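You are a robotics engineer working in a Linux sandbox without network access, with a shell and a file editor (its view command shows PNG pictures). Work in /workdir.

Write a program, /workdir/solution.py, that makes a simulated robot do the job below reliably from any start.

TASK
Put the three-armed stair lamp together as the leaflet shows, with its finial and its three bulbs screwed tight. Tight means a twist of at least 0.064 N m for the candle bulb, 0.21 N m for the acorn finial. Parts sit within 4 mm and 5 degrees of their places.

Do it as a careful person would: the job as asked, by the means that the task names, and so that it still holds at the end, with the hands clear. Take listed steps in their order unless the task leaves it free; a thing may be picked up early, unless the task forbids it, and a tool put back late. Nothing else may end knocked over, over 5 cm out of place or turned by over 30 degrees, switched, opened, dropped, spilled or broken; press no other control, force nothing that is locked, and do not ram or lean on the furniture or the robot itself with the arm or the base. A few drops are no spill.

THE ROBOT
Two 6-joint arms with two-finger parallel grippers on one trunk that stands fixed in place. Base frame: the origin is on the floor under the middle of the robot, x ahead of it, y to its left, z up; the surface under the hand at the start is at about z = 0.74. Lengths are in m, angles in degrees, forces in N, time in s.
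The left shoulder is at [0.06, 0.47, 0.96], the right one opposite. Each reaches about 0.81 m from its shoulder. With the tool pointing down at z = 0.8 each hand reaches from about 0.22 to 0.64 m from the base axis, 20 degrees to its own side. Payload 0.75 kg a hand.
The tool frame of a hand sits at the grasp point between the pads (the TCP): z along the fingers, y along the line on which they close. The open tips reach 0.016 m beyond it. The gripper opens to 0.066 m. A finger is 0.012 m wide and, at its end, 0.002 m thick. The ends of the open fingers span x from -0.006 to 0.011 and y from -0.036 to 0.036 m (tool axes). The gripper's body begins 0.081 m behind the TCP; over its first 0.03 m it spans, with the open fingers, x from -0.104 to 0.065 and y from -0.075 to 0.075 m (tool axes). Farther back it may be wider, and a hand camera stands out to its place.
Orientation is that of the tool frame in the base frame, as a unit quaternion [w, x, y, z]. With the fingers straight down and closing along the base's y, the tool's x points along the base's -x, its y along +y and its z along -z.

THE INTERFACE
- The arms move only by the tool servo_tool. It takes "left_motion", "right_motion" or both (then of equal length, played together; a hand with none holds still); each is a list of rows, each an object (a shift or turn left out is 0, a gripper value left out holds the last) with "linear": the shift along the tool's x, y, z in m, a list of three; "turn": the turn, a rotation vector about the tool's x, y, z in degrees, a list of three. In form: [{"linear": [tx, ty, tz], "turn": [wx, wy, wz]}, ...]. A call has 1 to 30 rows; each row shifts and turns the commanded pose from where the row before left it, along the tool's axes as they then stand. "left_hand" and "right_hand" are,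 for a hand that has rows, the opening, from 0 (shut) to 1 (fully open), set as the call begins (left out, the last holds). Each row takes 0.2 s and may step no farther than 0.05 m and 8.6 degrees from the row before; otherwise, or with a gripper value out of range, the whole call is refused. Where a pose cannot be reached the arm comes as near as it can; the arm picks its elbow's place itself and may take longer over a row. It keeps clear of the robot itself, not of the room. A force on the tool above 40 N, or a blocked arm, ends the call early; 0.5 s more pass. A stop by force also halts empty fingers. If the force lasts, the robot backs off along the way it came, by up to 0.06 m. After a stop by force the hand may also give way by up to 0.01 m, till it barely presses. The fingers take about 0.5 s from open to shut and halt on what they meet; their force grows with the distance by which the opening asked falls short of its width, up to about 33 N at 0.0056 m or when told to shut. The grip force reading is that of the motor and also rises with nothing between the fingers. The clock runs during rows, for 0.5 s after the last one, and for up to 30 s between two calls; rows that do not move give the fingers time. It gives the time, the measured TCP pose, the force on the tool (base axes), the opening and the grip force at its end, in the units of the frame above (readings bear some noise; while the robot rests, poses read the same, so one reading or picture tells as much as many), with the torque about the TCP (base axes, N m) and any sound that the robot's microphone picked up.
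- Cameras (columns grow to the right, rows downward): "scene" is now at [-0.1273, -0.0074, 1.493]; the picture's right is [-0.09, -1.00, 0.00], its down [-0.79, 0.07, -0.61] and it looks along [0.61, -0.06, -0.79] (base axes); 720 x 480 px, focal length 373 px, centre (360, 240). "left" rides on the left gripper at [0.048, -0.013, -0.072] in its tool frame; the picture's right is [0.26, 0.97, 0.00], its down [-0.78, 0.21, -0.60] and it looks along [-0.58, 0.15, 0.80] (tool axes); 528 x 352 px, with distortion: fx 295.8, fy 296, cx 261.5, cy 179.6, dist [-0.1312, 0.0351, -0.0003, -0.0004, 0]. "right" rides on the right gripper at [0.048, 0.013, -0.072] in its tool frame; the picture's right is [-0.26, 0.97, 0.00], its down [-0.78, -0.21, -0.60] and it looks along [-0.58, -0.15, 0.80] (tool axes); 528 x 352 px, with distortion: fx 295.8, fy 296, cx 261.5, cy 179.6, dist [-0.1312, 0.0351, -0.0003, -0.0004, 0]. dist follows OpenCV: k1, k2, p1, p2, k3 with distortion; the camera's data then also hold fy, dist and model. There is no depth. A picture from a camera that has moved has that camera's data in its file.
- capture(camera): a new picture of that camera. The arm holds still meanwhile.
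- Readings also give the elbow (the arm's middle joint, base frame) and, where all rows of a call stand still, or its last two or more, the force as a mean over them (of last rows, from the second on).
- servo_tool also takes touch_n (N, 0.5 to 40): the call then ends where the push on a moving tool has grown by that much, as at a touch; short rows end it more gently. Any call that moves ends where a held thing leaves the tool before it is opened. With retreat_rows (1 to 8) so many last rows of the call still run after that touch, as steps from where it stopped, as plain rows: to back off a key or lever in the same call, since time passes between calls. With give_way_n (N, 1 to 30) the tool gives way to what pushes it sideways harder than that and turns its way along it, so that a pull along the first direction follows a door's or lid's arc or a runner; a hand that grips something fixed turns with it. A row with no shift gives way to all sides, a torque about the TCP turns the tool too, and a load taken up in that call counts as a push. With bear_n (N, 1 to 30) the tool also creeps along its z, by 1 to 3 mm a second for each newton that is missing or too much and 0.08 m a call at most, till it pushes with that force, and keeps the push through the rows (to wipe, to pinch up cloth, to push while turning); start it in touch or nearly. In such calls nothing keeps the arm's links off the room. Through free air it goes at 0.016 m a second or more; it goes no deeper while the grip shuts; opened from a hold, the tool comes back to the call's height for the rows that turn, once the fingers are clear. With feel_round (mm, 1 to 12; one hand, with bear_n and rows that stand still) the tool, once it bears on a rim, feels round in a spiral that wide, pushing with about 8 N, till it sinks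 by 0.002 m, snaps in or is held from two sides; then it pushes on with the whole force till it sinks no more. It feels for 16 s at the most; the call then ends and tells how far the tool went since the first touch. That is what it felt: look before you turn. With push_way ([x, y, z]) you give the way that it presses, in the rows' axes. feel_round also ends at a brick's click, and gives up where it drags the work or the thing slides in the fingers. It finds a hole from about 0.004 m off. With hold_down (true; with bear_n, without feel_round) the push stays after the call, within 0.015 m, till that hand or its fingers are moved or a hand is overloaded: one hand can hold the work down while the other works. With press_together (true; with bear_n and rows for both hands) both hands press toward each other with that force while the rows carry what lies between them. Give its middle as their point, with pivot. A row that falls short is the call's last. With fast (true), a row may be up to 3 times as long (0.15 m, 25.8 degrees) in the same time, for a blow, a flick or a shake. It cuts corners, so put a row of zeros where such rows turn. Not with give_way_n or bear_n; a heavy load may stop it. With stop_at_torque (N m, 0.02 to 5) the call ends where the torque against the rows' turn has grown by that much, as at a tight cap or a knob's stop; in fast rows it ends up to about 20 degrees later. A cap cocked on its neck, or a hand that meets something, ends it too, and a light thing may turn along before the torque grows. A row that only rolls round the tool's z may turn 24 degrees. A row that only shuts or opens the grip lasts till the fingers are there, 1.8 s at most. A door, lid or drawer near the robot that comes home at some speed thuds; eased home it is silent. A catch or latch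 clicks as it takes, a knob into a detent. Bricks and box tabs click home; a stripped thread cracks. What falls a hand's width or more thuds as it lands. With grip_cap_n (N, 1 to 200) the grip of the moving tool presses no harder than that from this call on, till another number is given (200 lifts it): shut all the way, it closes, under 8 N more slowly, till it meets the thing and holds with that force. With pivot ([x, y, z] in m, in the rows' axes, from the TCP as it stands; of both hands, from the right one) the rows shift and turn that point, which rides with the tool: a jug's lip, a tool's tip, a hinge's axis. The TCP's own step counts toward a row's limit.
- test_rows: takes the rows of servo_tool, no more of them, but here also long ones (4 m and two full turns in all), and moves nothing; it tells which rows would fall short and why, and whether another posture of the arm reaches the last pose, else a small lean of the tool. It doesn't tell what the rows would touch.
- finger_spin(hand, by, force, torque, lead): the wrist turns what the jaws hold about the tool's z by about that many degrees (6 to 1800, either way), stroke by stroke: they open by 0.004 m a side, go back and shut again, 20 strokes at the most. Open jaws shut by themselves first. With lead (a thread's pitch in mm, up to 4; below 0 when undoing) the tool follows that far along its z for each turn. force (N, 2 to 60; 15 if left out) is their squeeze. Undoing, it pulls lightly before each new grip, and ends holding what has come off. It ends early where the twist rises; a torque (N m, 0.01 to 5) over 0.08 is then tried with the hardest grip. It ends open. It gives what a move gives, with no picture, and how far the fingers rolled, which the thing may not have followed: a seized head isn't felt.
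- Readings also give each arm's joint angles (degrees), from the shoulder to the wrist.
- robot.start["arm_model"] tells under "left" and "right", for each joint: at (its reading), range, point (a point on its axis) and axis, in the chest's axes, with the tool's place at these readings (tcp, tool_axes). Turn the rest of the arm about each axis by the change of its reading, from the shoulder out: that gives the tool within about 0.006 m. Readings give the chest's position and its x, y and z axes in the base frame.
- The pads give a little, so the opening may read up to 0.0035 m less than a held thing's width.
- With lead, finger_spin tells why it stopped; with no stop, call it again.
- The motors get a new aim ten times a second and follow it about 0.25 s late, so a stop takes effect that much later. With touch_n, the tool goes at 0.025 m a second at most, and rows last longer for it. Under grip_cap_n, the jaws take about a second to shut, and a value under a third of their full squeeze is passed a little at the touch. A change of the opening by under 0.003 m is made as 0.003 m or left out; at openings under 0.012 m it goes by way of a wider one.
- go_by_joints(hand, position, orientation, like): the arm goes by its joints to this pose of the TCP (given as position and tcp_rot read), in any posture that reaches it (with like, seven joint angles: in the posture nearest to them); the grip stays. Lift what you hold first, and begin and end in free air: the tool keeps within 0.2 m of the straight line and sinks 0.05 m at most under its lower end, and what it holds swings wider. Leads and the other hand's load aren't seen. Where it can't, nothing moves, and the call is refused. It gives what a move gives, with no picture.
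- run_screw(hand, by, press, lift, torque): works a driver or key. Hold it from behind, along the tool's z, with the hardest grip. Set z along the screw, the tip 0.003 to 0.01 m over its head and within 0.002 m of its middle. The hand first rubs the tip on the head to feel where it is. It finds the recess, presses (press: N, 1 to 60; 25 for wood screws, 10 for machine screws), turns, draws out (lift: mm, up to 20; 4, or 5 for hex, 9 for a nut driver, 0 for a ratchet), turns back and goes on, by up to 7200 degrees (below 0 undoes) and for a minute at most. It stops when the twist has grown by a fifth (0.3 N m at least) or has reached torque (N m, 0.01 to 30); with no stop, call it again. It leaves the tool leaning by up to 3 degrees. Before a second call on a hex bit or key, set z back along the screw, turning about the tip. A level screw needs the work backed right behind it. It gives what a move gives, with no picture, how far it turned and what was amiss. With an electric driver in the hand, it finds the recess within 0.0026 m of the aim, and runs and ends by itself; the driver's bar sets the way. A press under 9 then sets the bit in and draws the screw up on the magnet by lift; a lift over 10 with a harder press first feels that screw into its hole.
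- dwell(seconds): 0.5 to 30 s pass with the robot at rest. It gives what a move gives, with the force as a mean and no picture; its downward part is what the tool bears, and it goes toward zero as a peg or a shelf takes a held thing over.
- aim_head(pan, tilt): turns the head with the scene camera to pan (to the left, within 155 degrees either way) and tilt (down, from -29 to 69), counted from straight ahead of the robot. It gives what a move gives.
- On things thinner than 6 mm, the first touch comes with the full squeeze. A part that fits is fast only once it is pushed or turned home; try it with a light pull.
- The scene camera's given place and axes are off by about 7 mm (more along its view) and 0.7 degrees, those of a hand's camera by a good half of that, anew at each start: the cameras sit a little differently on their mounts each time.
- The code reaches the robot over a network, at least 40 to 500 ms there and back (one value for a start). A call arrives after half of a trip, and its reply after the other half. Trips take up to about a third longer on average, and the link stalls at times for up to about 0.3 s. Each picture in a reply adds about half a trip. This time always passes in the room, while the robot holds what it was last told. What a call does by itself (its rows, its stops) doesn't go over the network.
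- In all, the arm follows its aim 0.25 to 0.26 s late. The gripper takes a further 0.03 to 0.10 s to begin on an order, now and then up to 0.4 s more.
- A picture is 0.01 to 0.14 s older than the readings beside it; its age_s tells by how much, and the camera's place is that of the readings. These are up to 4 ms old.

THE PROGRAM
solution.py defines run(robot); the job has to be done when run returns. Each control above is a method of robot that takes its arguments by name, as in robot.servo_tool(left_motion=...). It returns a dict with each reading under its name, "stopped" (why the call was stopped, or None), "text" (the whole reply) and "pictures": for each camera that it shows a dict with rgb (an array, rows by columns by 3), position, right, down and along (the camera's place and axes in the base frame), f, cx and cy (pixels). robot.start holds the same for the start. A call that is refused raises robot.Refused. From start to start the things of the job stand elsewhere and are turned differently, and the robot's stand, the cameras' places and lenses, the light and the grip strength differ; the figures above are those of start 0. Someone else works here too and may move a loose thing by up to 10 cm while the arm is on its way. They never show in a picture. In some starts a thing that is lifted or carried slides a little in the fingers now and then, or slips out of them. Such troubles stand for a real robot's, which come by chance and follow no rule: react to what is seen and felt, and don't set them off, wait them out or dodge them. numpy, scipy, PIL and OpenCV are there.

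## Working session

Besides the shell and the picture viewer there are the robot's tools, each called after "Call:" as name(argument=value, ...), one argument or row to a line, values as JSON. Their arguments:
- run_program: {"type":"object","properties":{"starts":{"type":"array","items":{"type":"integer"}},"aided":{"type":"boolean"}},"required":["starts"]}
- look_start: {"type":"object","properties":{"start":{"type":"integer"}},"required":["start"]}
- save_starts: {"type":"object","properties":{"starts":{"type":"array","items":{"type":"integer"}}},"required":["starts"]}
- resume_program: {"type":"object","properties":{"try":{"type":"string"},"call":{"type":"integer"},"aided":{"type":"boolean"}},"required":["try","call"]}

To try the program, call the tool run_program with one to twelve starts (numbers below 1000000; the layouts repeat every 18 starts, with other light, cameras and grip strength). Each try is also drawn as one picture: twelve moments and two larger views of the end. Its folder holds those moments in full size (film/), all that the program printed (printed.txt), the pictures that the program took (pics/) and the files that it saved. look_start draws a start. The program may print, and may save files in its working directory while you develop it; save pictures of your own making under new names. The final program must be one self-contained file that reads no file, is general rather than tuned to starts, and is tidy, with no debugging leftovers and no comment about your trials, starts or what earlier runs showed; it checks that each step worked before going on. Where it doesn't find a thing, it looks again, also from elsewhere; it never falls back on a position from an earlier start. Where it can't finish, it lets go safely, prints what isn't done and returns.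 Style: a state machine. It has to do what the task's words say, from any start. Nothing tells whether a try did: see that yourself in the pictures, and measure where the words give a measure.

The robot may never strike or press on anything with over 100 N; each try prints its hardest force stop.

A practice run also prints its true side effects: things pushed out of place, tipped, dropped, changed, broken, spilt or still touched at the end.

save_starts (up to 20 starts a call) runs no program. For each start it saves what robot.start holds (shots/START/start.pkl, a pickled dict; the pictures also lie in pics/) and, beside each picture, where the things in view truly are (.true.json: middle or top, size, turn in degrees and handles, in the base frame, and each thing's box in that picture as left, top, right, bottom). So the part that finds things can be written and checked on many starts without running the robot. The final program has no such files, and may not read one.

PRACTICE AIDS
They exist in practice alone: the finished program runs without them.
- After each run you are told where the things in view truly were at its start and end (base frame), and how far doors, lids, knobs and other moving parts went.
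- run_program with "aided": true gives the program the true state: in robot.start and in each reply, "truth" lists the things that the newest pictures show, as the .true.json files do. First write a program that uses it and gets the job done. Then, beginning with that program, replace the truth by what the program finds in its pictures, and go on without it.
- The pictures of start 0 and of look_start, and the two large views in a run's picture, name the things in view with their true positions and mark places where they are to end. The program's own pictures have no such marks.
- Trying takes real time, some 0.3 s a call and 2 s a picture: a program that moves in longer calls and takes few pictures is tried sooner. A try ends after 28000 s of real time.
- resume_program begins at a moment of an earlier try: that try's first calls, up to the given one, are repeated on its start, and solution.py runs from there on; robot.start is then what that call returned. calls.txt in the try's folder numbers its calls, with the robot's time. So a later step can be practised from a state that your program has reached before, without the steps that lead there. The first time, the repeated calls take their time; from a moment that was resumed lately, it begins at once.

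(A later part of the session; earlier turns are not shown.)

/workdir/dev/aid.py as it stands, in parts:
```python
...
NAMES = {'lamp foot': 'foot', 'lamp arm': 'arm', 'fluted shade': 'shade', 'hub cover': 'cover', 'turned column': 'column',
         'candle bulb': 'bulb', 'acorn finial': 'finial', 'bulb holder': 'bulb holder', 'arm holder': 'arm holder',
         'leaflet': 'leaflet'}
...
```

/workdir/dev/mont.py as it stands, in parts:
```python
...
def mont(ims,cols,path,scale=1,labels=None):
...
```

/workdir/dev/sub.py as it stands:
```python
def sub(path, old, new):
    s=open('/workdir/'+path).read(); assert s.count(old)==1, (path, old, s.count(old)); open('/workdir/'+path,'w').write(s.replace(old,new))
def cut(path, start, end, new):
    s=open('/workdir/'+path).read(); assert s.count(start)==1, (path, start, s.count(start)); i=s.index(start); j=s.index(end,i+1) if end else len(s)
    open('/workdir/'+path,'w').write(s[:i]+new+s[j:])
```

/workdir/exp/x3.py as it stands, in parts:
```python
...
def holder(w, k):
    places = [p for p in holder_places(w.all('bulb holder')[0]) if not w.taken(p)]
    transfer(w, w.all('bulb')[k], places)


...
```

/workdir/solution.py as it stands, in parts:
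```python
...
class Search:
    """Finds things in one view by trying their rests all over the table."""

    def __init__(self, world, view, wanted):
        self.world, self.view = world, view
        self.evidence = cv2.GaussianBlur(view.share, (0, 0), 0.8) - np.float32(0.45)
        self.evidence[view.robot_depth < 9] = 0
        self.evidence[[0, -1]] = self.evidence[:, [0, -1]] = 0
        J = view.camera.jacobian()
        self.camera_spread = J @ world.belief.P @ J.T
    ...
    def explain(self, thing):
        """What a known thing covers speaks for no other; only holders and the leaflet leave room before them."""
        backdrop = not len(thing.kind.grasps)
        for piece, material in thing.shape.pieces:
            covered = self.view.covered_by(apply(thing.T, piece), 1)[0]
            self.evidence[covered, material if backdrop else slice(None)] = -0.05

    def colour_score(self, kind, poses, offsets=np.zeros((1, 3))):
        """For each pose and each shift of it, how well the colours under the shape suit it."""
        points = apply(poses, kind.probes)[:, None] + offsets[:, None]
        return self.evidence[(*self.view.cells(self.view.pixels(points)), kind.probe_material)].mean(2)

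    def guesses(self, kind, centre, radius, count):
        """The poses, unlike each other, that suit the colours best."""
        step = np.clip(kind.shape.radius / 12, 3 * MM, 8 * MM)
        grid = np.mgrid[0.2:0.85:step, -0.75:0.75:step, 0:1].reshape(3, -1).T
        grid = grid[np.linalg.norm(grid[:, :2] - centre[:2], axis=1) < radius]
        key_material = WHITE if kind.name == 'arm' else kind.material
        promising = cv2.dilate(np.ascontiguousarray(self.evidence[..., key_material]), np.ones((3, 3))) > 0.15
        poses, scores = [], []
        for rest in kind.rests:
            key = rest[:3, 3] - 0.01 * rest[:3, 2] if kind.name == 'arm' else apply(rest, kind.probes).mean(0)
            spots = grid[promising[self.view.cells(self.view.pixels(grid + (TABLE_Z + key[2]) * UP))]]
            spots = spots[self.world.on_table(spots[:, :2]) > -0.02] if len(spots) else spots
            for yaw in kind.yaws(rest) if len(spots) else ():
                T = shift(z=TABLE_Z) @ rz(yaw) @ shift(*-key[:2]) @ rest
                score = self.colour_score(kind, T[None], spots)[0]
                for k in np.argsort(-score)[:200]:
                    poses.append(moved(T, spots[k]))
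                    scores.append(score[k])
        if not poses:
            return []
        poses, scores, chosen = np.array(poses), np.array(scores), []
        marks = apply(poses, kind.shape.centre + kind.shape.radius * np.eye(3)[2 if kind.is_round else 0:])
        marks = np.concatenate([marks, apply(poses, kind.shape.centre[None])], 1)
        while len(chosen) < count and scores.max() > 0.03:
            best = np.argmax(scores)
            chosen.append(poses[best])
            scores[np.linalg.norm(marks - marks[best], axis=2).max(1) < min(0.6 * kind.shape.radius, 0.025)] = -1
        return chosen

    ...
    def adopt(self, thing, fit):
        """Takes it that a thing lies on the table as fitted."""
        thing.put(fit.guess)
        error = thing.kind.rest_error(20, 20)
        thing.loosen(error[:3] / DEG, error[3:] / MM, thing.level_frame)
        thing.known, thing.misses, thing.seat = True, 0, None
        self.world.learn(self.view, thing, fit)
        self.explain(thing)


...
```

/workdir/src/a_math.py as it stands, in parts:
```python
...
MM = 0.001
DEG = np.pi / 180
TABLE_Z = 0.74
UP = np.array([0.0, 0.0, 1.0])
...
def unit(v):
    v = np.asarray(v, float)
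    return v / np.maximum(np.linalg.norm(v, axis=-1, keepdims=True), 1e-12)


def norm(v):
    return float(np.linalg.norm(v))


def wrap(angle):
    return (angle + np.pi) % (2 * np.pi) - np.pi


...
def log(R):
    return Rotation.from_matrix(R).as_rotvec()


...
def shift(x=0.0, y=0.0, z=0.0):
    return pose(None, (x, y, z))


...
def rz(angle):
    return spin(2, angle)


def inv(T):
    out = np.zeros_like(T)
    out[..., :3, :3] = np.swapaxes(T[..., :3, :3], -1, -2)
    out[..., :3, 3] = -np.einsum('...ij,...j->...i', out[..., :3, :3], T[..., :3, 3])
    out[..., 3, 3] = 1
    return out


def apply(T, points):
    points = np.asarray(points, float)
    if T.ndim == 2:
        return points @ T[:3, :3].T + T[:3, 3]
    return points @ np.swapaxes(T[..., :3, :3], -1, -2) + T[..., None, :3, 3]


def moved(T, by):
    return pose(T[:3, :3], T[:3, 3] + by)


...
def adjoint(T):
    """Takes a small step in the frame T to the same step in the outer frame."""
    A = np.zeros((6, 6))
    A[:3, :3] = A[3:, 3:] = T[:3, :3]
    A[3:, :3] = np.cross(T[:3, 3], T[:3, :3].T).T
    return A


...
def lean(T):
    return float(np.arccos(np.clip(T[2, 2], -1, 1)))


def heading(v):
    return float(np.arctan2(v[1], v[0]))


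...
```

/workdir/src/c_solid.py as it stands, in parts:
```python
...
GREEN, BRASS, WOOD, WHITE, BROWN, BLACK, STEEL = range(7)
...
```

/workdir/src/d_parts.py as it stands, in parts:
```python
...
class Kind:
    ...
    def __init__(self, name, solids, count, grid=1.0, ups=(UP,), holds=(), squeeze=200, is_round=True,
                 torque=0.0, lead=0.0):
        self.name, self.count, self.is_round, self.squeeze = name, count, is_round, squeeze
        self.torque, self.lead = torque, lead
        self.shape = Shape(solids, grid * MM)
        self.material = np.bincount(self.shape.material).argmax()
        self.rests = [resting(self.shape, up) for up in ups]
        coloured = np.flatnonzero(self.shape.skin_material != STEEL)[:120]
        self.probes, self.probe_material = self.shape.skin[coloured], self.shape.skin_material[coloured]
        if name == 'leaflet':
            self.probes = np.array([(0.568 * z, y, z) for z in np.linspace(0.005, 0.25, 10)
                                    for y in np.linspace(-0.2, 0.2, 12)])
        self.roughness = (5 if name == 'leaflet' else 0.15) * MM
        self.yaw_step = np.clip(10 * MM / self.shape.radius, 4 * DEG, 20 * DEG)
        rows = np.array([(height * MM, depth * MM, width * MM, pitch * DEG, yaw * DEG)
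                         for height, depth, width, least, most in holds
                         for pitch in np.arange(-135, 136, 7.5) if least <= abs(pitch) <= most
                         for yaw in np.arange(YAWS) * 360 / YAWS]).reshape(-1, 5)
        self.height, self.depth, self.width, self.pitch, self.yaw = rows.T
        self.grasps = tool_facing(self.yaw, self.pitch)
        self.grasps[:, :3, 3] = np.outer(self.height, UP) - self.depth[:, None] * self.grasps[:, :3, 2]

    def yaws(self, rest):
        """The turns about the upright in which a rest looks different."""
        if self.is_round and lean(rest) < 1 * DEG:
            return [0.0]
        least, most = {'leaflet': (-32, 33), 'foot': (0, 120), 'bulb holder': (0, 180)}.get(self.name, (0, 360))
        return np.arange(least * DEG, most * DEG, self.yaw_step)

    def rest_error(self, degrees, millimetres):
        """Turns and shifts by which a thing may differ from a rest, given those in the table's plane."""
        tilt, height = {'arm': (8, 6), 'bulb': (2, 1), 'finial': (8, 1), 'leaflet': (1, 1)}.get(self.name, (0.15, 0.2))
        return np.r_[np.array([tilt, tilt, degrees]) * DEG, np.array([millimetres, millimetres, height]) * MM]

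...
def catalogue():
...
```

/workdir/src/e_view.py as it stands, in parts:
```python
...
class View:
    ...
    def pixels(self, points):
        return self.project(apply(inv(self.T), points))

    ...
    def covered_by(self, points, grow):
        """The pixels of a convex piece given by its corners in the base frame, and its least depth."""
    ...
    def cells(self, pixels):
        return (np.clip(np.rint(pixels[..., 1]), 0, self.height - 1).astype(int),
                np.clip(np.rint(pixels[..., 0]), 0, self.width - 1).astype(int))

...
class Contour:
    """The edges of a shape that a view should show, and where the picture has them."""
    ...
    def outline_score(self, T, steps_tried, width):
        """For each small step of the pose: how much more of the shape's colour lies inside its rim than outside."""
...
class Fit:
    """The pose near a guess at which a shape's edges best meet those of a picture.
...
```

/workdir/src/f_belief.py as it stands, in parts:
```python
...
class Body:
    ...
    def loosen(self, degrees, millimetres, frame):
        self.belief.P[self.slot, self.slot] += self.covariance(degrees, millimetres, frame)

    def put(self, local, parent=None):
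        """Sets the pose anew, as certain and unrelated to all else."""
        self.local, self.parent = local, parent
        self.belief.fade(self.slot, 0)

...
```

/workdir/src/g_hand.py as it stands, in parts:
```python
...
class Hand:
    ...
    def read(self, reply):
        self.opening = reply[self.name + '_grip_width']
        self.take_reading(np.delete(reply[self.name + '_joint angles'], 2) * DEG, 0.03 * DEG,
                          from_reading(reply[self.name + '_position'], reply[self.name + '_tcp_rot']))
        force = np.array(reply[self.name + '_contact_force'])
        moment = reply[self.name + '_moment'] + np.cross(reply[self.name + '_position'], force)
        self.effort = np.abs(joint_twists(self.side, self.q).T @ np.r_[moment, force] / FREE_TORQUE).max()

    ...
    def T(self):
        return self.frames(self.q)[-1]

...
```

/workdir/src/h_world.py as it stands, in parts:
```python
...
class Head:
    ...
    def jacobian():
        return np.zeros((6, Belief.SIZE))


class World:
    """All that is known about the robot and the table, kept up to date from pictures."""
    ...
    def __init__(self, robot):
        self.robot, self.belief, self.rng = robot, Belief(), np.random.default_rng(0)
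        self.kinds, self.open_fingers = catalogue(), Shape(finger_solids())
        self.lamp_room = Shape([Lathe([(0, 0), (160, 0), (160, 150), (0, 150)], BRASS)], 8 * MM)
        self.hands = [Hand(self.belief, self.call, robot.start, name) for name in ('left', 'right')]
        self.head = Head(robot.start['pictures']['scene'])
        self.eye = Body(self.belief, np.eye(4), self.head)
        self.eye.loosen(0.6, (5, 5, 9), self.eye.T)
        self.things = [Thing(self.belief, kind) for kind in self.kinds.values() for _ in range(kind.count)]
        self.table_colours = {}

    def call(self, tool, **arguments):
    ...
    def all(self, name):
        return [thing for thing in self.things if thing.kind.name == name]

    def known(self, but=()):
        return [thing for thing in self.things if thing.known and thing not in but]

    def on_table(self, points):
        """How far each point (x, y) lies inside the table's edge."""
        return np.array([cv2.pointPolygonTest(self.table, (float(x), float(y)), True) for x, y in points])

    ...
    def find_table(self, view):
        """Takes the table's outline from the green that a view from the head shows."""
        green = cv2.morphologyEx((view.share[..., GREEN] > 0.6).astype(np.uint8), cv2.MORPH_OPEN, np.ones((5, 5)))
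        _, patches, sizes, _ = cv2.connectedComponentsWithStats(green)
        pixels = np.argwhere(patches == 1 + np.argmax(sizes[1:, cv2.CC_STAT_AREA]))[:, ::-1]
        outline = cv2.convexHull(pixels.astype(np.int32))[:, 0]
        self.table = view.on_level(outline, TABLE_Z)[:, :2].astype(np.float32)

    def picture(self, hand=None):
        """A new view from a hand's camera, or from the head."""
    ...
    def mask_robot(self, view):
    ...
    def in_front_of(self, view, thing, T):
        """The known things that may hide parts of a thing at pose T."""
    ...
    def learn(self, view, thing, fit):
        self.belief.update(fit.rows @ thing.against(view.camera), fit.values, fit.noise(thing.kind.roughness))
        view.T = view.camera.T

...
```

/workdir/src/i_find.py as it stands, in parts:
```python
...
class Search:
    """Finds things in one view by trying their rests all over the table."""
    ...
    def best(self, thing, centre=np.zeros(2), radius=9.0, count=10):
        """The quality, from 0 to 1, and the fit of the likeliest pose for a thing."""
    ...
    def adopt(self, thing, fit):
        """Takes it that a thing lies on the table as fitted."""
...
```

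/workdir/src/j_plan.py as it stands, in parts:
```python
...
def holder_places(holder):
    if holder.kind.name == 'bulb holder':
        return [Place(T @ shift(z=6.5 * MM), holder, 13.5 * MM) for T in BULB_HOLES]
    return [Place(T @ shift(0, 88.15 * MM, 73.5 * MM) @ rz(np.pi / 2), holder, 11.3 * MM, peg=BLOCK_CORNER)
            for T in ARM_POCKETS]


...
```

View /workdir/tmp/a.png

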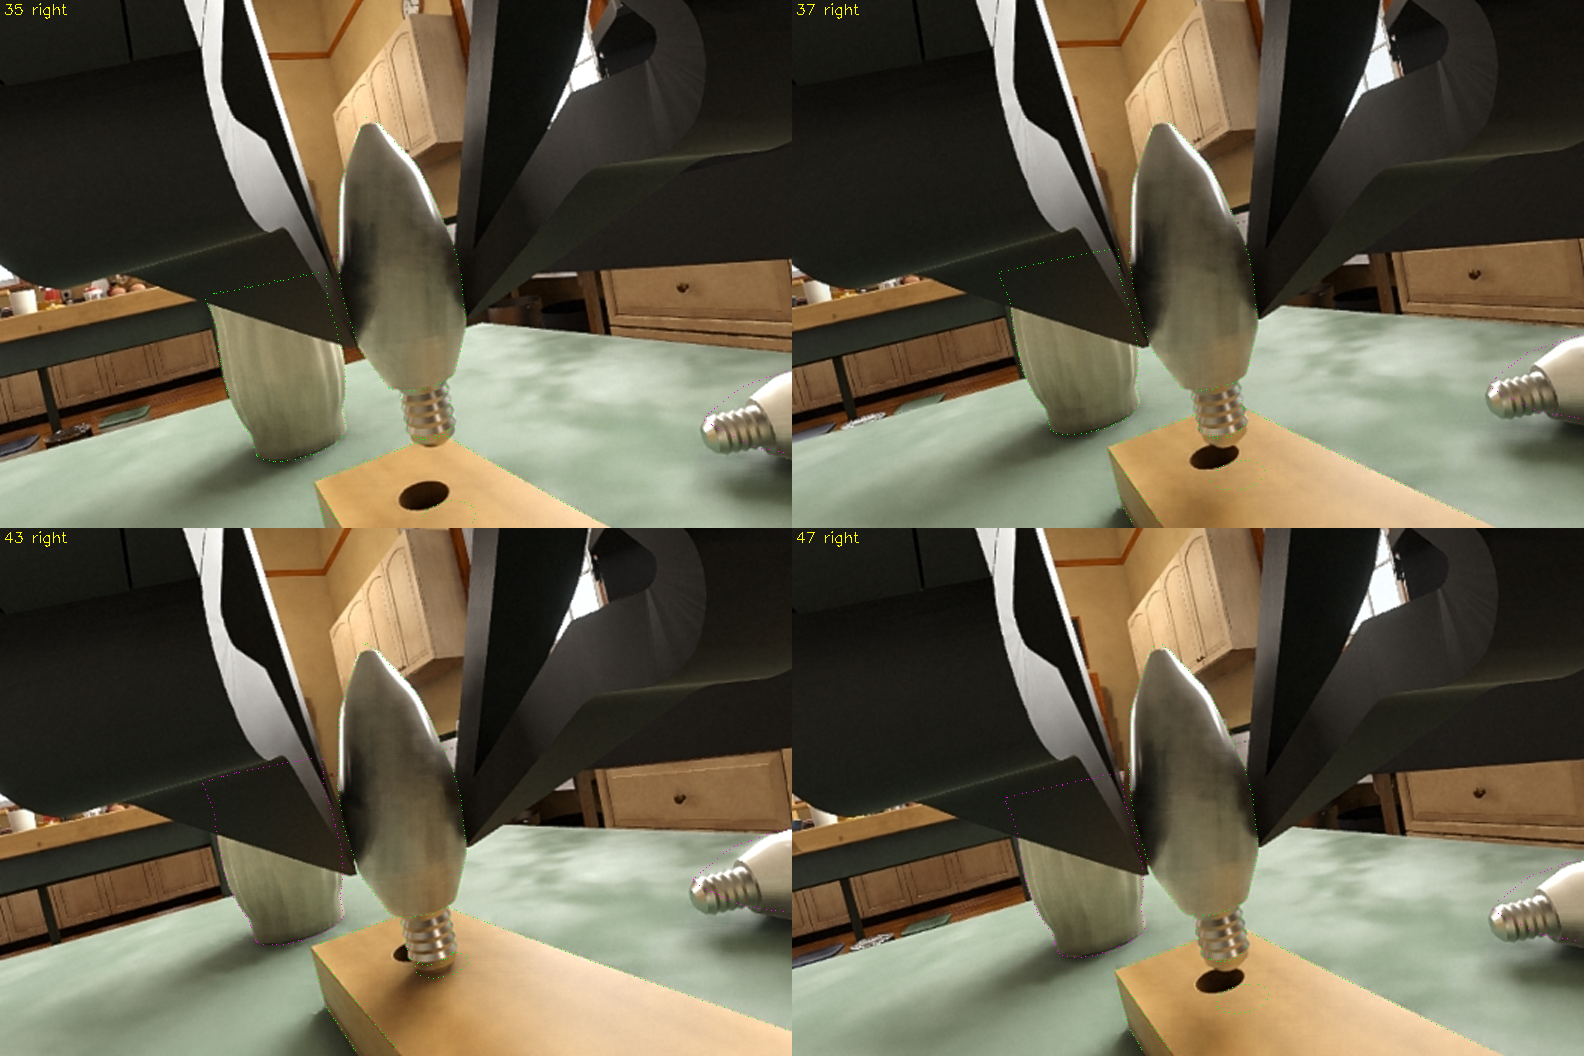

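```bash
cd /workdir && ls runs/012_start18/pics | head -8; python3 - <<'E'
import sys,cv2,glob
sys.path.insert(0,'/workdir/dev'); from mont import mont
fs=[sorted(glob.glob(f'/workdir/runs/012_start{n}/pics/*scene.png'))[1] for n in (18,20,24,26,29,32)]
mont([cv2.imread(f)[60:420,:,::-1] for f in fs],2,'/workdir/tmp/a.png',1,[f[14:] for f in fs])
E
```

```text
000_left.json
000_left.png
000_right.json
000_right.png
000_scene.json
000_scene.png
005_scene.json
005_scene.png
```

View /workdir/tmp/a.png

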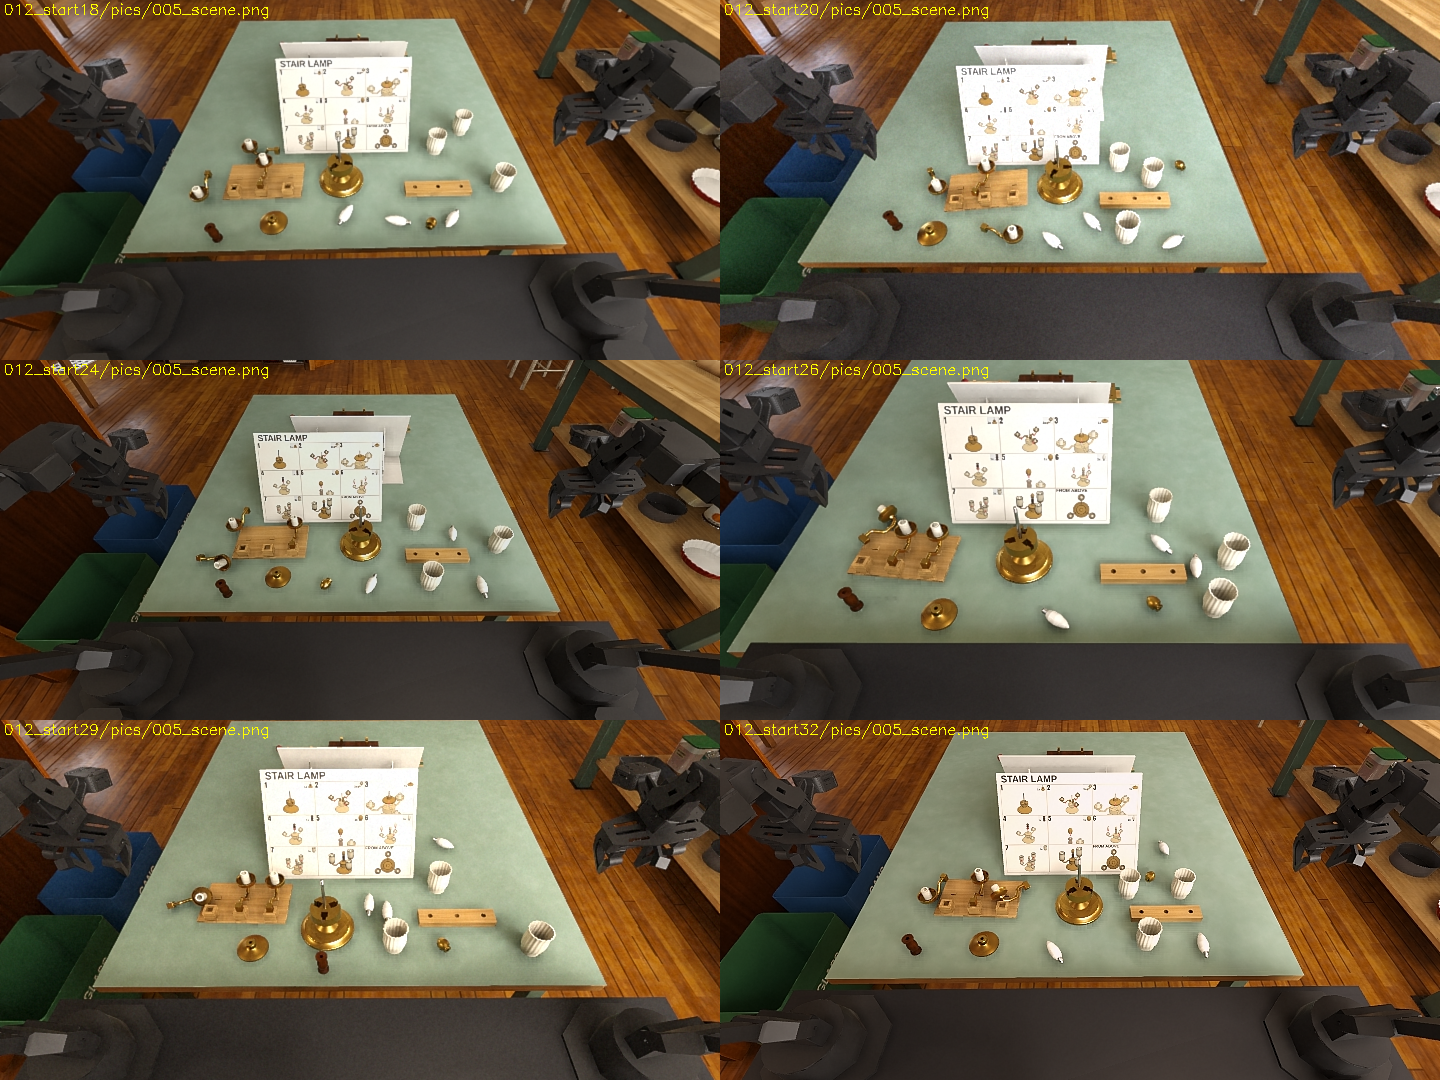

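```bash
cd /workdir && cat > dev/det1.py <<'E'
# det1.py RUN... : scene detector on the parked picture (call 4) against the truth -> tmp/a.png
import sys,glob,pickle,json,time,os
sys.path.insert(0,'/workdir/dev'); from mont import mont
for f in sorted(glob.glob('/workdir/src/*.py'))+['/workdir/dev/aid.py']: exec(open(f).read())
class REC: calls=[]
np.set_printoptions(precision=2,suppress=True,linewidth=200)
_k=catalogue(); catalogue=lambda:_k
class Replay:
    class Refused(Exception): pass
    def __init__(s,run):
        s.d=d=glob.glob(f'/workdir/runs/*{run}')[-1]; s.L=L=pickle.load(open(d+'/log.pkl','rb')); s.start=L['start']; s.at=0
        s.files=dict(zip([i for i,c in enumerate(L['calls']) if c[0]=='capture'],[f for f in sorted(glob.glob(d+'/pics/*.png'),key=lambda f:int(os.path.basename(f).split('_')[0])) if not os.path.basename(f).startswith('000')]))
    def advance(s,w):
        "feeds readings up to the next capture; gives its camera"
        while s.at<len(s.L['calls']) and s.L['calls'][s.at][0]!='capture':
            r=s.L['calls'][s.at][2]; s.at+=1
            if isinstance(r,dict):
                for h in w.hands: h.read(r)
        return s.L['calls'][s.at][1]['camera'] if s.at<len(s.L['calls']) else None
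    def capture(s,camera):
        r=s.L['calls'][s.at][2]; p=dict(r['pictures'][camera]); p['rgb']=cv2.imread(s.files[s.at])[:,:,::-1]; s.at+=1; s.truth=r.get('truth')
        return dict(pictures={camera:p})
def draw(w,v,sc=2):
    im=cv2.resize(v.rgb,None,fx=sc,fy=sc,interpolation=cv2.INTER_CUBIC)
    for t in w.known():
        for x,y in Contour(v,t.shape,t.T,w.in_front_of(v,t,t.T),1.5).found: im[min(int((y+.5)*sc),im.shape[0]-1),min(int((x+.5)*sc),im.shape[1]-1)]=(255,0,255)
    return im
def err(t,tr):
    c=[x for x in tr if NAMES.get(x['name'])==t.kind.name]
    if not t.known: return '-'
    if not c: return '?'
    x=min(c,key=lambda x:norm(np.array(x['centre'])-t.middle)); s=f"{norm(np.array(x['centre'])-t.middle)*1e3:.0f}"
    if t.kind.name=='arm': s+=f"[{wrap(heading(t.T[:3,0])-x['yaw']*DEG)/DEG:.0f},{lean(t.T)/DEG-x['tilt']:.0f}]"
    return s
if __name__=='__main__':
  ims=[]
  for n in sys.argv[1:]:
    r=Replay(n); w=World(r); t0=time.time(); r.advance(w); v=w.picture(); w.mask_robot(v); w.find_table(v); s=Search(w,v,[])
    out=[]
    for t in w.things:
        q,fit=s.best(t)
        if q>.4: s.adopt(t,fit)
        out.append(f"{t.kind.name[:4]} {q:.2f}/{err(t,r.truth)}")
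    print(n,' '.join(out),f'{time.time()-t0:.0f}s',flush=True); ims.append(draw(w,v)[200:680,280:1160])
  mont(ims,2,'/workdir/tmp/a.png',1,sys.argv[1:])
E
(python3 dev/det1.py 012_start{18,20,21,24} > tmp/o1 &  python3 dev/det1.py 012_start{25,26,28,29,32,33} > tmp/o2; wait; cat tmp/o1 tmp/o2)
```

```text
012_start18 leaf 0.69/? arm  0.60/19 bulb 0.69/27 foot 0.82/23 shad 0.89/32 shad 0.81/68 shad 0.79/42 arm 0.55/891[148,127] arm 0.62/36[1,-0] arm 0.58/17[3,1] cove 0.83/17 bulb 0.68/339 bulb 0.71/310 bulb 0.76/304 colu 0.59/16 fini 0.75/401 23s
012_start20 leaf 0.70/? arm  0.55/19 bulb 0.69/? foot 0.78/13 shad 0.91/13 shad 0.90/11 shad 0.85/11 arm 0.67/15[-1,1] arm 0.64/11[-0,2] arm 0.45/80[-153,5] cove 0.80/12 bulb 0.91/10 bulb 0.87/9 bulb 0.86/10 colu 0.60/14 fini 0.78/386 13s
012_start21 leaf 0.72/? arm  0.57/10 bulb 0.72/19 foot 0.83/15 shad 0.68/446 shad 0.74/526 shad 0.66/352 arm 0.69/27[0,-2] arm 0.58/833[18,114] arm 0.63/27[-1,-2] cove 0.68/865 bulb 0.67/197 bulb 0.82/186 bulb 0.78/163 colu 0.61/9 fini 0.73/401 29s
012_start24 leaf 0.72/? arm  0.60/4 bulb 0.69/5 foot 0.82/5 shad 0.74/262 shad 0.80/10 shad 0.79/7 arm 0.72/5[1,2] arm 0.61/3[-0,-2] arm 0.59/21[-3,-2] cove 0.86/3 bulb 0.82/167 bulb 0.71/141 bulb 0.84/9 colu 0.64/3 fini 0.67/691 12s
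012_start25 leaf 0.75/? arm  0.57/6 bulb 0.56/? foot 0.84/6 shad 0.83/18 shad 0.83/4 shad 0.83/4 arm 0.62/65[-135,7] arm 0.66/8[3,2] arm 0.60/9[-0,1] cove 0.84/5 bulb 0.87/2 bulb 0.83/4 bulb 0.83/2 colu 0.59/7 fini 0.82/539 10s
012_start26 leaf 0.72/? arm  0.54/8 bulb 0.78/5 foot 0.84/8 shad 0.85/24 shad 0.71/504 shad 0.86/5 arm 0.76/24[0,-1] arm 0.72/22[0,1] arm 0.65/16[-1,-6] cove 0.88/5 bulb 0.71/544 bulb 0.62/628 bulb 0.69/340 colu 0.66/6 fini 0.78/317 23s
012_start28 leaf 0.73/? arm  0.66/21 bulb 0.72/24 foot 0.80/26 shad 0.85/42 shad 0.79/49 shad 0.76/29 arm 0.63/22[0,1] arm 0.61/34[-1,4] arm 0.58/27[0,2] cove 0.83/22 bulb 0.75/295 bulb 0.69/462 bulb 0.71/555 colu 0.00/- fini 0.78/598 21s
012_start29 leaf 0.70/? arm  0.54/4 bulb 0.77/5 foot 0.86/5 shad 0.86/6 shad 0.83/6 shad 0.57/205 arm 0.54/826[160,130] arm 0.53/869[143,131] arm 0.73/20[0,-1] cove 0.84/5 bulb 0.70/269 bulb 0.67/153 bulb 0.65/167 colu 0.61/6 fini 0.68/502 22s
012_start32 leaf 0.68/? arm  0.62/8 bulb 0.64/15 foot 0.79/12 shad 0.83/30 shad 0.82/16 shad 0.81/14 arm 0.69/28[-1,-2] arm 0.68/17[-0,-7] arm 0.68/8[1,1] cove 0.86/8 bulb 0.67/310 bulb 0.68/339 bulb 0.67/325 colu 0.72/8 fini 0.69/904 19s
012_start33 leaf 0.73/? arm  0.58/9 bulb 0.63/19 foot 0.86/16 shad 0.86/16 shad 0.81/27 shad 0.82/20 arm 0.69/11[0,2] arm 0.68/28[1,-2] arm 0.67/13[0,-1] cove 0.85/11 bulb 0.74/143 bulb 0.73/99 bulb 0.69/247 colu 0.00/- fini 0.74/511 21s
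```

View /workdir/tmp/a.png

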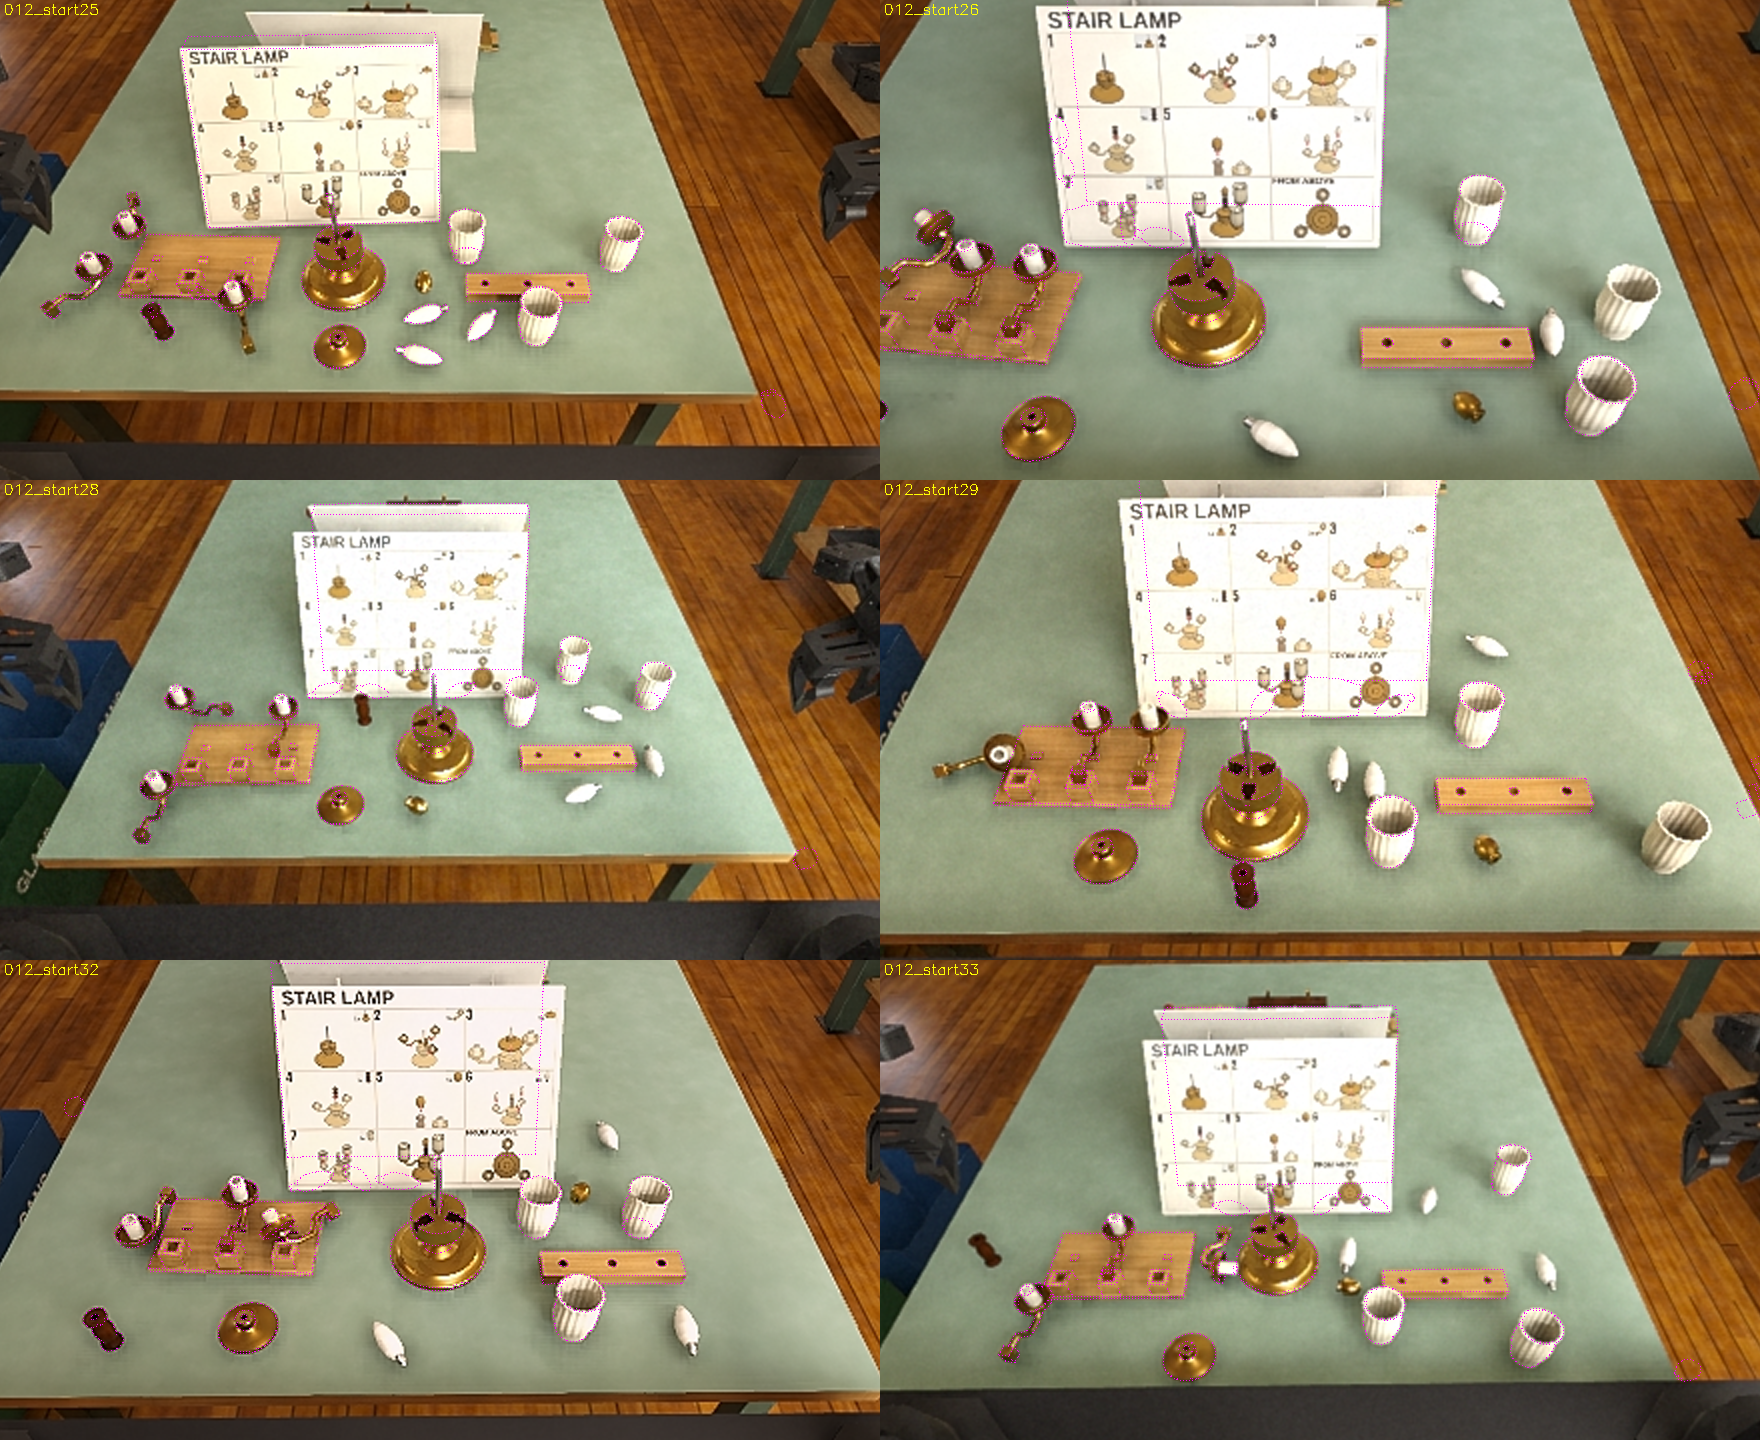

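```bash
cd /workdir && cat > src/i_find.py <<'E'


# ---------------------------------------------------------------- finding things

class Search:
    """Finds things in one view by trying their rests all over the table."""

    def __init__(self, world, view):
        self.world, self.view = world, view
        self.evidence = cv2.GaussianBlur(view.share, (0, 0), 0.8) - np.float32(0.45)
        self.evidence[view.robot_depth < 9] = 0
        self.evidence[[0, -1]] = self.evidence[:, [0, -1]] = 0
        for thing in world.known():
            self.explain(thing)

    def explain(self, thing):
        """What a known thing covers speaks for no other; only holders and the leaflet leave room before them."""
        kind = thing.kind
        for piece, material in kind.shape.pieces:
            covered = self.view.covered_by(apply(thing.T, piece), 4 if kind.name == 'leaflet' else 1)[0]
            if kind.is_part:
                self.evidence[covered] = -0.05
            else:
                self.evidence[covered, material] = np.minimum(self.evidence[covered, material], 0.05)

    def colour_score(self, kind, poses, offsets=np.zeros((1, 3))):
        """For each pose and each shift of it, how well the colours under the shape suit it."""
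        points = apply(poses, kind.probes)[:, None] + offsets[:, None]
        return self.evidence[(*self.view.cells(self.view.pixels(points)), kind.probe_material)] @ kind.probe_weight

    def guesses(self, kind, centre, radius, count):
        """The poses, unlike each other, that suit the colours best."""
        step = np.clip(kind.shape.radius / 16, 2.5 * MM, 8 * MM)
        grid = np.mgrid[0.15:0.9:step, -0.8:0.8:step, 0:1].reshape(3, -1).T
        grid = grid[np.linalg.norm(grid[:, :2] - centre[:2], axis=1) < radius]
        promising = cv2.dilate(np.ascontiguousarray(self.evidence[..., kind.mark_material]), np.ones((3, 3))) > 0.02
        poses, scores = [], []
        for rest in kind.rests:
            mark = apply(rest, kind.mark)
            spots = grid[promising[self.view.cells(self.view.pixels(grid + (TABLE_Z + mark[2]) * UP))]]
            spots = spots[self.world.on_table(spots[:, :2]) > 0.01] if len(spots) else spots
            for yaw in kind.yaws(rest) if len(spots) else ():
                T = shift(z=TABLE_Z) @ rz(yaw) @ shift(*-mark[:2]) @ rest
                score = self.colour_score(kind, T[None], spots)[0]
                for k in np.argsort(-score)[:200]:
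                    poses.append(moved(T, spots[k]))
                    scores.append(score[k])
        if not poses:
            return []
        poses, scores, chosen = np.array(poses), np.array(scores), []
        ends = kind.shape.radius * np.vstack([np.zeros(3), np.eye(3)[2 if kind.is_round else 0:]])
        ends = apply(poses, kind.shape.centre + ends)
        while len(chosen) < count and scores.max() > 0.03:
            best = np.argmax(scores)
            chosen.append(poses[best])
            scores[np.linalg.norm(ends - ends[best], axis=2).max(1) < min(0.6 * kind.shape.radius, 0.025)] = -1
        return chosen

    def quality(self, kind, fit):
        """How well a fit is borne out by edges, by the colours inside it and by those around it; at most about 1."""
        if fit is None or fit.edges < Fit.LEAST_EDGES:
            return 0.0
        inside = self.colour_score(kind, fit.T[None])[0, 0]
        contrast = fit.contour.outline_score(fit.T, np.zeros((1, 6)), 2)[0]
        return 0.5 * fit.support + 0.6 * inside + 0.3 * contrast - 0.003 * fit.surprise

    def best(self, thing, centre=np.zeros(2), radius=9.0, count=10):
        """The quality and the fit of the likeliest pose for a thing."""
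        kind, world, fits = thing.kind, self.world, []
        J = self.view.camera.jacobian()
        camera_spread = J @ world.belief.P @ J.T
        held = [place.T for holder in world.all(kind.name + ' holder') if holder.known
                for place in holder_places(holder) if norm(place.T[:2, 3] - centre[:2]) < radius]
        for T in self.guesses(kind, centre, radius, count) + held:
            middle, into = apply(T, kind.shape.centre), adjoint(inv(T))
            if not any(name == kind.name and norm(middle - spot) < 0.025 for name, spot in world.mirages):
                root = into @ adjoint(shift(*middle)) * kind.rest_error(kind.yaw_step / DEG / 2, 3)
                spread = root @ root.T + into @ camera_spread @ into.T
                fits.append(Fit(self.view, kind.shape, T, spread, world.in_front_of(self.view, thing, T), kind.is_round))
        return max(((self.quality(kind, fit), fit) for fit in fits), key=lambda pair: pair[0], default=(0.0, None))

    def adopt(self, thing, fit):
        """Takes it that a thing lies on the table as fitted."""
        thing.put(fit.guess)
        error = thing.kind.rest_error(20, 20)
        thing.loosen(error[:3] / DEG, error[3:] / MM, thing.level_frame)
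        thing.known, thing.misses, thing.seat = True, 0, None
        self.world.learn(self.view, thing, fit)
        self.explain(thing)
E
python3 - <<'E'
exec(open('/workdir/dev/sub.py').read())
p='/workdir/src/d_parts.py'
sub(p,"""        coloured = np.flatnonzero(self.shape.skin_material != STEEL)[:120]
        self.probes, self.probe_material = self.shape.skin[coloured], self.shape.skin_material[coloured]
        if name == 'leaflet':
            self.probes = np.array([(0.568 * z, y, z) for z in np.linspace(0.005, 0.25, 10)
                                    for y in np.linspace(-0.2, 0.2, 12)])
""","""        self.is_part = bool(holds)
        self.choose_probes()
""")
sub(p,"""    def yaws(self, rest):""","""    def choose_probes(self):
        \"\"\"Points whose colours tell of the thing; one of them, the mark, is tried first.\"\"\"
        coloured = np.flatnonzero(self.shape.skin_material != STEEL)[:120]
        self.probes, self.probe_material = self.shape.skin[coloured], self.shape.skin_material[coloured]
        self.probe_weight = np.full(len(coloured), 1 / len(coloured))
        if self.name == 'leaflet':
            border = [(y, 0.0) for y in np.linspace(-0.2, 0.2, 14)]
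            border += [(y, z) for y in (-0.21, 0.21) for z in np.linspace(0.02, 0.24, 8)]
            sheet = np.array([(0.568 * z, y, z) for y, z in border])
            inward = unit(np.array([(0.568 * (z == 0), -y * (z > 0), z == 0) for y, z in border]))
            self.probes = np.vstack([sheet + k * MM * inward for k in (6, 14, -6, -14)])
            self.probe_material, self.probe_weight = WHITE, np.repeat([1, 1, -1, -1], len(sheet)) / len(self.probes)
        self.mark, self.mark_material = self.probes.mean(0), self.material
        if self.name == 'arm':
            self.mark, self.mark_material = -10 * MM * UP, WHITE

    def yaws(self, rest):""")
sub('/workdir/src/h_world.py',"        self.table_colours = {}\n","        self.table_colours, self.mirages = {}, []\n")
sub('/workdir/dev/det1.py',"s=Search(w,v,[])","s=Search(w,v)")
E
(python3 dev/det1.py 012_start{18,20,21,24} > tmp/o1 &  python3 dev/det1.py 012_start{25,26,28,29,32,33} > tmp/o2; wait; cat tmp/o1 tmp/o2)
```

```text
Traceback (most recent call last):
  File "<stdin>", line 3, in <module>
  File "<string>", line 2, in sub
FileNotFoundError: [Errno 2] No such file or directory: '/workdir//workdir/src/d_parts.py'
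Traceback (most recent call last):
  File "/workdir/dev/det1.py", line 38, in <module>
    r=Replay(n); w=World(r); t0=time.time(); r.advance(w); v=w.picture(); w.mask_robot(v); w.find_table(v); s=Search(w,v,[])
                                                                                                              ~~~~~~^^^^^^^^
TypeError: Search.__init__() takes 3 positional arguments but 4 were given
Traceback (most recent call last):
  File "/workdir/dev/det1.py", line 38, in <module>
    r=Replay(n); w=World(r); t0=time.time(); r.advance(w); v=w.picture(); w.mask_robot(v); w.find_table(v); s=Search(w,v,[])
                                                                                                              ~~~~~~^^^^^^^^
TypeError: Search.__init__() takes 3 positional arguments but 4 were given
```

```bash
cd /workdir && cat dev/sub.py; python3 - <<'E'
exec(open('/workdir/dev/sub.py').read())
p='src/d_parts.py'
sub(p,"""        coloured = np.flatnonzero(self.shape.skin_material != STEEL)[:120]
        self.probes, self.probe_material = self.shape.skin[coloured], self.shape.skin_material[coloured]
        if name == 'leaflet':
            self.probes = np.array([(0.568 * z, y, z) for z in np.linspace(0.005, 0.25, 10)
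                                    for y in np.linspace(-0.2, 0.2, 12)])
""","""        self.is_part = bool(holds)
        self.choose_probes()
""")
sub(p,"""    def yaws(self, rest):""","""    def choose_probes(self):
        \"\"\"Points whose colours tell of the thing; one of them, the mark, is tried first.\"\"\"
        coloured = np.flatnonzero(self.shape.skin_material != STEEL)[:120]
        self.probes, self.probe_material = self.shape.skin[coloured], self.shape.skin_material[coloured]
        self.probe_weight = np.full(len(coloured), 1 / len(coloured))
        if self.name == 'leaflet':
            border = [(y, 0.0) for y in np.linspace(-0.2, 0.2, 14)]
            border += [(y, z) for y in (-0.21, 0.21) for z in np.linspace(0.02, 0.24, 8)]
            sheet = np.array([(0.568 * z, y, z) for y, z in border])
            inward = unit(np.array([(0.568 * (z == 0), -y * (z > 0), z == 0) for y, z in border]))
            self.probes = np.vstack([sheet + k * MM * inward for k in (6, 14, -6, -14)])
            self.probe_material, self.probe_weight = WHITE, np.repeat([1, 1, -1, -1], len(sheet)) / len(self.probes)
        self.mark, self.mark_material = self.probes.mean(0), self.material
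        if self.name == 'arm':
            self.mark, self.mark_material = -10 * MM * UP, WHITE

    def yaws(self, rest):""")
sub('src/h_world.py',"        self.table_colours = {}\n","        self.table_colours, self.mirages = {}, []\n")
sub('dev/det1.py',"s=Search(w,v,[])","s=Search(w,v)")
E
(python3 dev/det1.py 012_start{18,20,21,24} > tmp/o1 &  python3 dev/det1.py 012_start{25,26,28,29,32,33} > tmp/o2; wait; cat tmp/o1 tmp/o2)
```

```text
def sub(path, old, new):
    s=open('/workdir/'+path).read(); assert s.count(old)==1, (path, old, s.count(old)); open('/workdir/'+path,'w').write(s.replace(old,new))
def cut(path, start, end, new):
    s=open('/workdir/'+path).read(); assert s.count(start)==1, (path, start, s.count(start)); i=s.index(start); j=s.index(end,i+1) if end else len(s)
    open('/workdir/'+path,'w').write(s[:i]+new+s[j:])
Still running in the background as job /tmp/bash_jobs.1000/81d132cbc489 (pid 4083).
```

```bash
cd /workdir && cat tmp/o1 tmp/o2; ps aux --sort=-%cpu | head -4; free -m
```

```text
012_start18 leaf 0.85/? arm  0.65/11 bulb 0.81/18 foot 0.88/15 shad 0.98/21 shad 0.95/25 shad 0.90/23 arm 0.71/17[2,-2] arm 0.57/874[14,113] arm 0.54/17[2,-2] cove 0.91/10 bulb 1.04/14 bulb 1.02/15 bulb 1.01/13 colu 0.71/8 fini 0.57/994 177s
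012_start20 leaf 0.70/? arm  0.65/11 bulb 0.80/? foot 0.82/9 shad 1.02/9 shad 0.99/9 shad 0.96/10 arm 0.72/10[-0,2] arm 0.67/13[-1,1] arm 0.52/73[-157,6] cove 0.90/8 bulb 1.01/7 bulb 0.99/8 bulb 0.99/7 colu 0.71/10 fini 0.59/161 170s
012_start21 leaf 0.84/? arm  0.63/4 bulb 0.85/10 foot 0.89/7 shad 0.96/9 shad 0.89/15 shad 0.85/14 arm 0.74/6[0,-1] arm 0.62/8[-0,-1] arm 0.56/6[0,-0] cove 0.91/4 bulb 0.99/7 bulb 0.97/11 bulb 0.91/12 colu 0.73/2 fini 0.70/447 189s
012_start25 leaf 0.75/? arm  0.64/6 bulb 0.66/? foot 0.90/4 shad 0.94/16 shad 0.92/16 shad 0.65/303 arm 0.63/70[-133,0] arm 0.78/7[2,2] arm 0.71/8[-0,2] cove 0.94/4 bulb 0.85/109 bulb 0.99/2 bulb 0.93/1 colu 0.71/6 fini 0.83/6 166s
012_start26 leaf 0.84/? arm  0.60/3 bulb 0.89/4 foot 0.90/2 shad 1.00/3 shad 0.96/3 shad 0.97/3 arm 0.83/19[-0,-2] arm 0.79/17[-1,1] arm 0.73/10[-1,-5] cove 0.93/3 bulb 1.03/4 bulb 1.01/4 bulb 0.97/1 colu 0.77/4 fini 0.69/1045 183s
012_start28 leaf 0.83/? arm  0.70/9 bulb 0.83/14 foot 0.86/15 shad 0.95/17 shad 0.93/18 shad 0.70/17 arm 0.51/855[4,116] arm 0.50/913[171,128] arm 0.50/871[3,92] cove 0.90/12 bulb 1.00/13 bulb 0.99/12 bulb 0.94/15 colu 0.00/- fini 0.78/297 155s
USER       PID %CPU %MEM    VSZ   RSS TTY      STAT START   TIME COMMAND
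root         1  0.3  0.3  65988 13640 ?        S<Ll 04:18   0:23 /process_api --firecracker-init --addr 0.0.0.0:2024 --max-ws-buffer-size 32768 --block-local-connections --log-vsock-port 5002 --control-vsock-port 5001 --listen-vsock-port 2024 --tcp-readiness-only --auth-required
               total        used        free      shared  buff/cache   available
Mem:            3984         962        3022          13         221        3022
Swap:              0           0           0
```

```bash
cd /workdir && kill -- -$(cat /tmp/bash_jobs.1000/81d132cbc489/pid); python3 - <<'E'
exec(open('/workdir/dev/sub.py').read())
sub('src/i_find.py',"""            if kind.is_part:
                self.evidence[covered] = -0.05
            else:
                self.evidence[covered, material] = np.minimum(self.evidence[covered, material], 0.05)
""","""            self.evidence[covered, slice(None) if kind.is_part else material] = -0.05
""")
sub('src/i_find.py',"> 0.02\n","> 0.12\n")
sub('dev/det1.py',"    return im\n","    cv2.polylines(im,[np.int32(v.pixels(np.c_[w.table,np.full(len(w.table),TABLE_Z)])*sc)],True,(0,255,255),1)\n    return im\n")
sub('dev/det1.py',"[200:680,280:1160]","[160:720,160:1280]")
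E
(timeout 200 python3 dev/det1.py 012_start{18,21,26,28})
```

```text
012_start18 leaf 0.85/? arm  0.65/11 bulb 0.81/18 foot 0.88/15 shad 0.98/21 shad 0.95/25 shad 0.90/23 arm 0.71/17[2,-2] arm 0.57/874[14,113] arm 0.54/17[2,-2] cove 0.91/10 bulb 1.04/14 bulb 1.02/15 bulb 1.01/13 colu 0.71/8 fini 0.57/994 14s
012_start21 leaf 0.84/? arm  0.63/4 bulb 0.85/10 foot 0.89/7 shad 0.96/9 shad 0.89/15 shad 0.85/14 arm 0.74/6[0,-1] arm 0.61/8[-0,-1] arm 0.56/6[0,-0] cove 0.91/4 bulb 0.99/7 bulb 0.97/11 bulb 0.91/12 colu 0.73/2 fini 0.70/447 13s
012_start26 leaf 0.84/? arm  0.60/3 bulb 0.89/4 foot 0.90/2 shad 1.00/3 shad 0.96/3 shad 0.97/3 arm 0.83/19[-0,-2] arm 0.79/17[-1,1] arm 0.73/10[-1,-5] cove 0.93/3 bulb 1.03/4 bulb 1.01/4 bulb 0.97/1 colu 0.77/4 fini 0.69/1045 12s
012_start28 leaf 0.83/? arm  0.70/9 bulb 0.83/14 foot 0.86/15 shad 0.95/17 shad 0.93/18 shad 0.67/31 arm 0.73/10[1,1] arm 0.69/23[1,3] arm 0.67/12[0,2] cove 0.91/11 bulb 1.00/12 bulb 0.98/13 bulb 0.92/14 colu 0.00/- fini 0.51/417 12s
```

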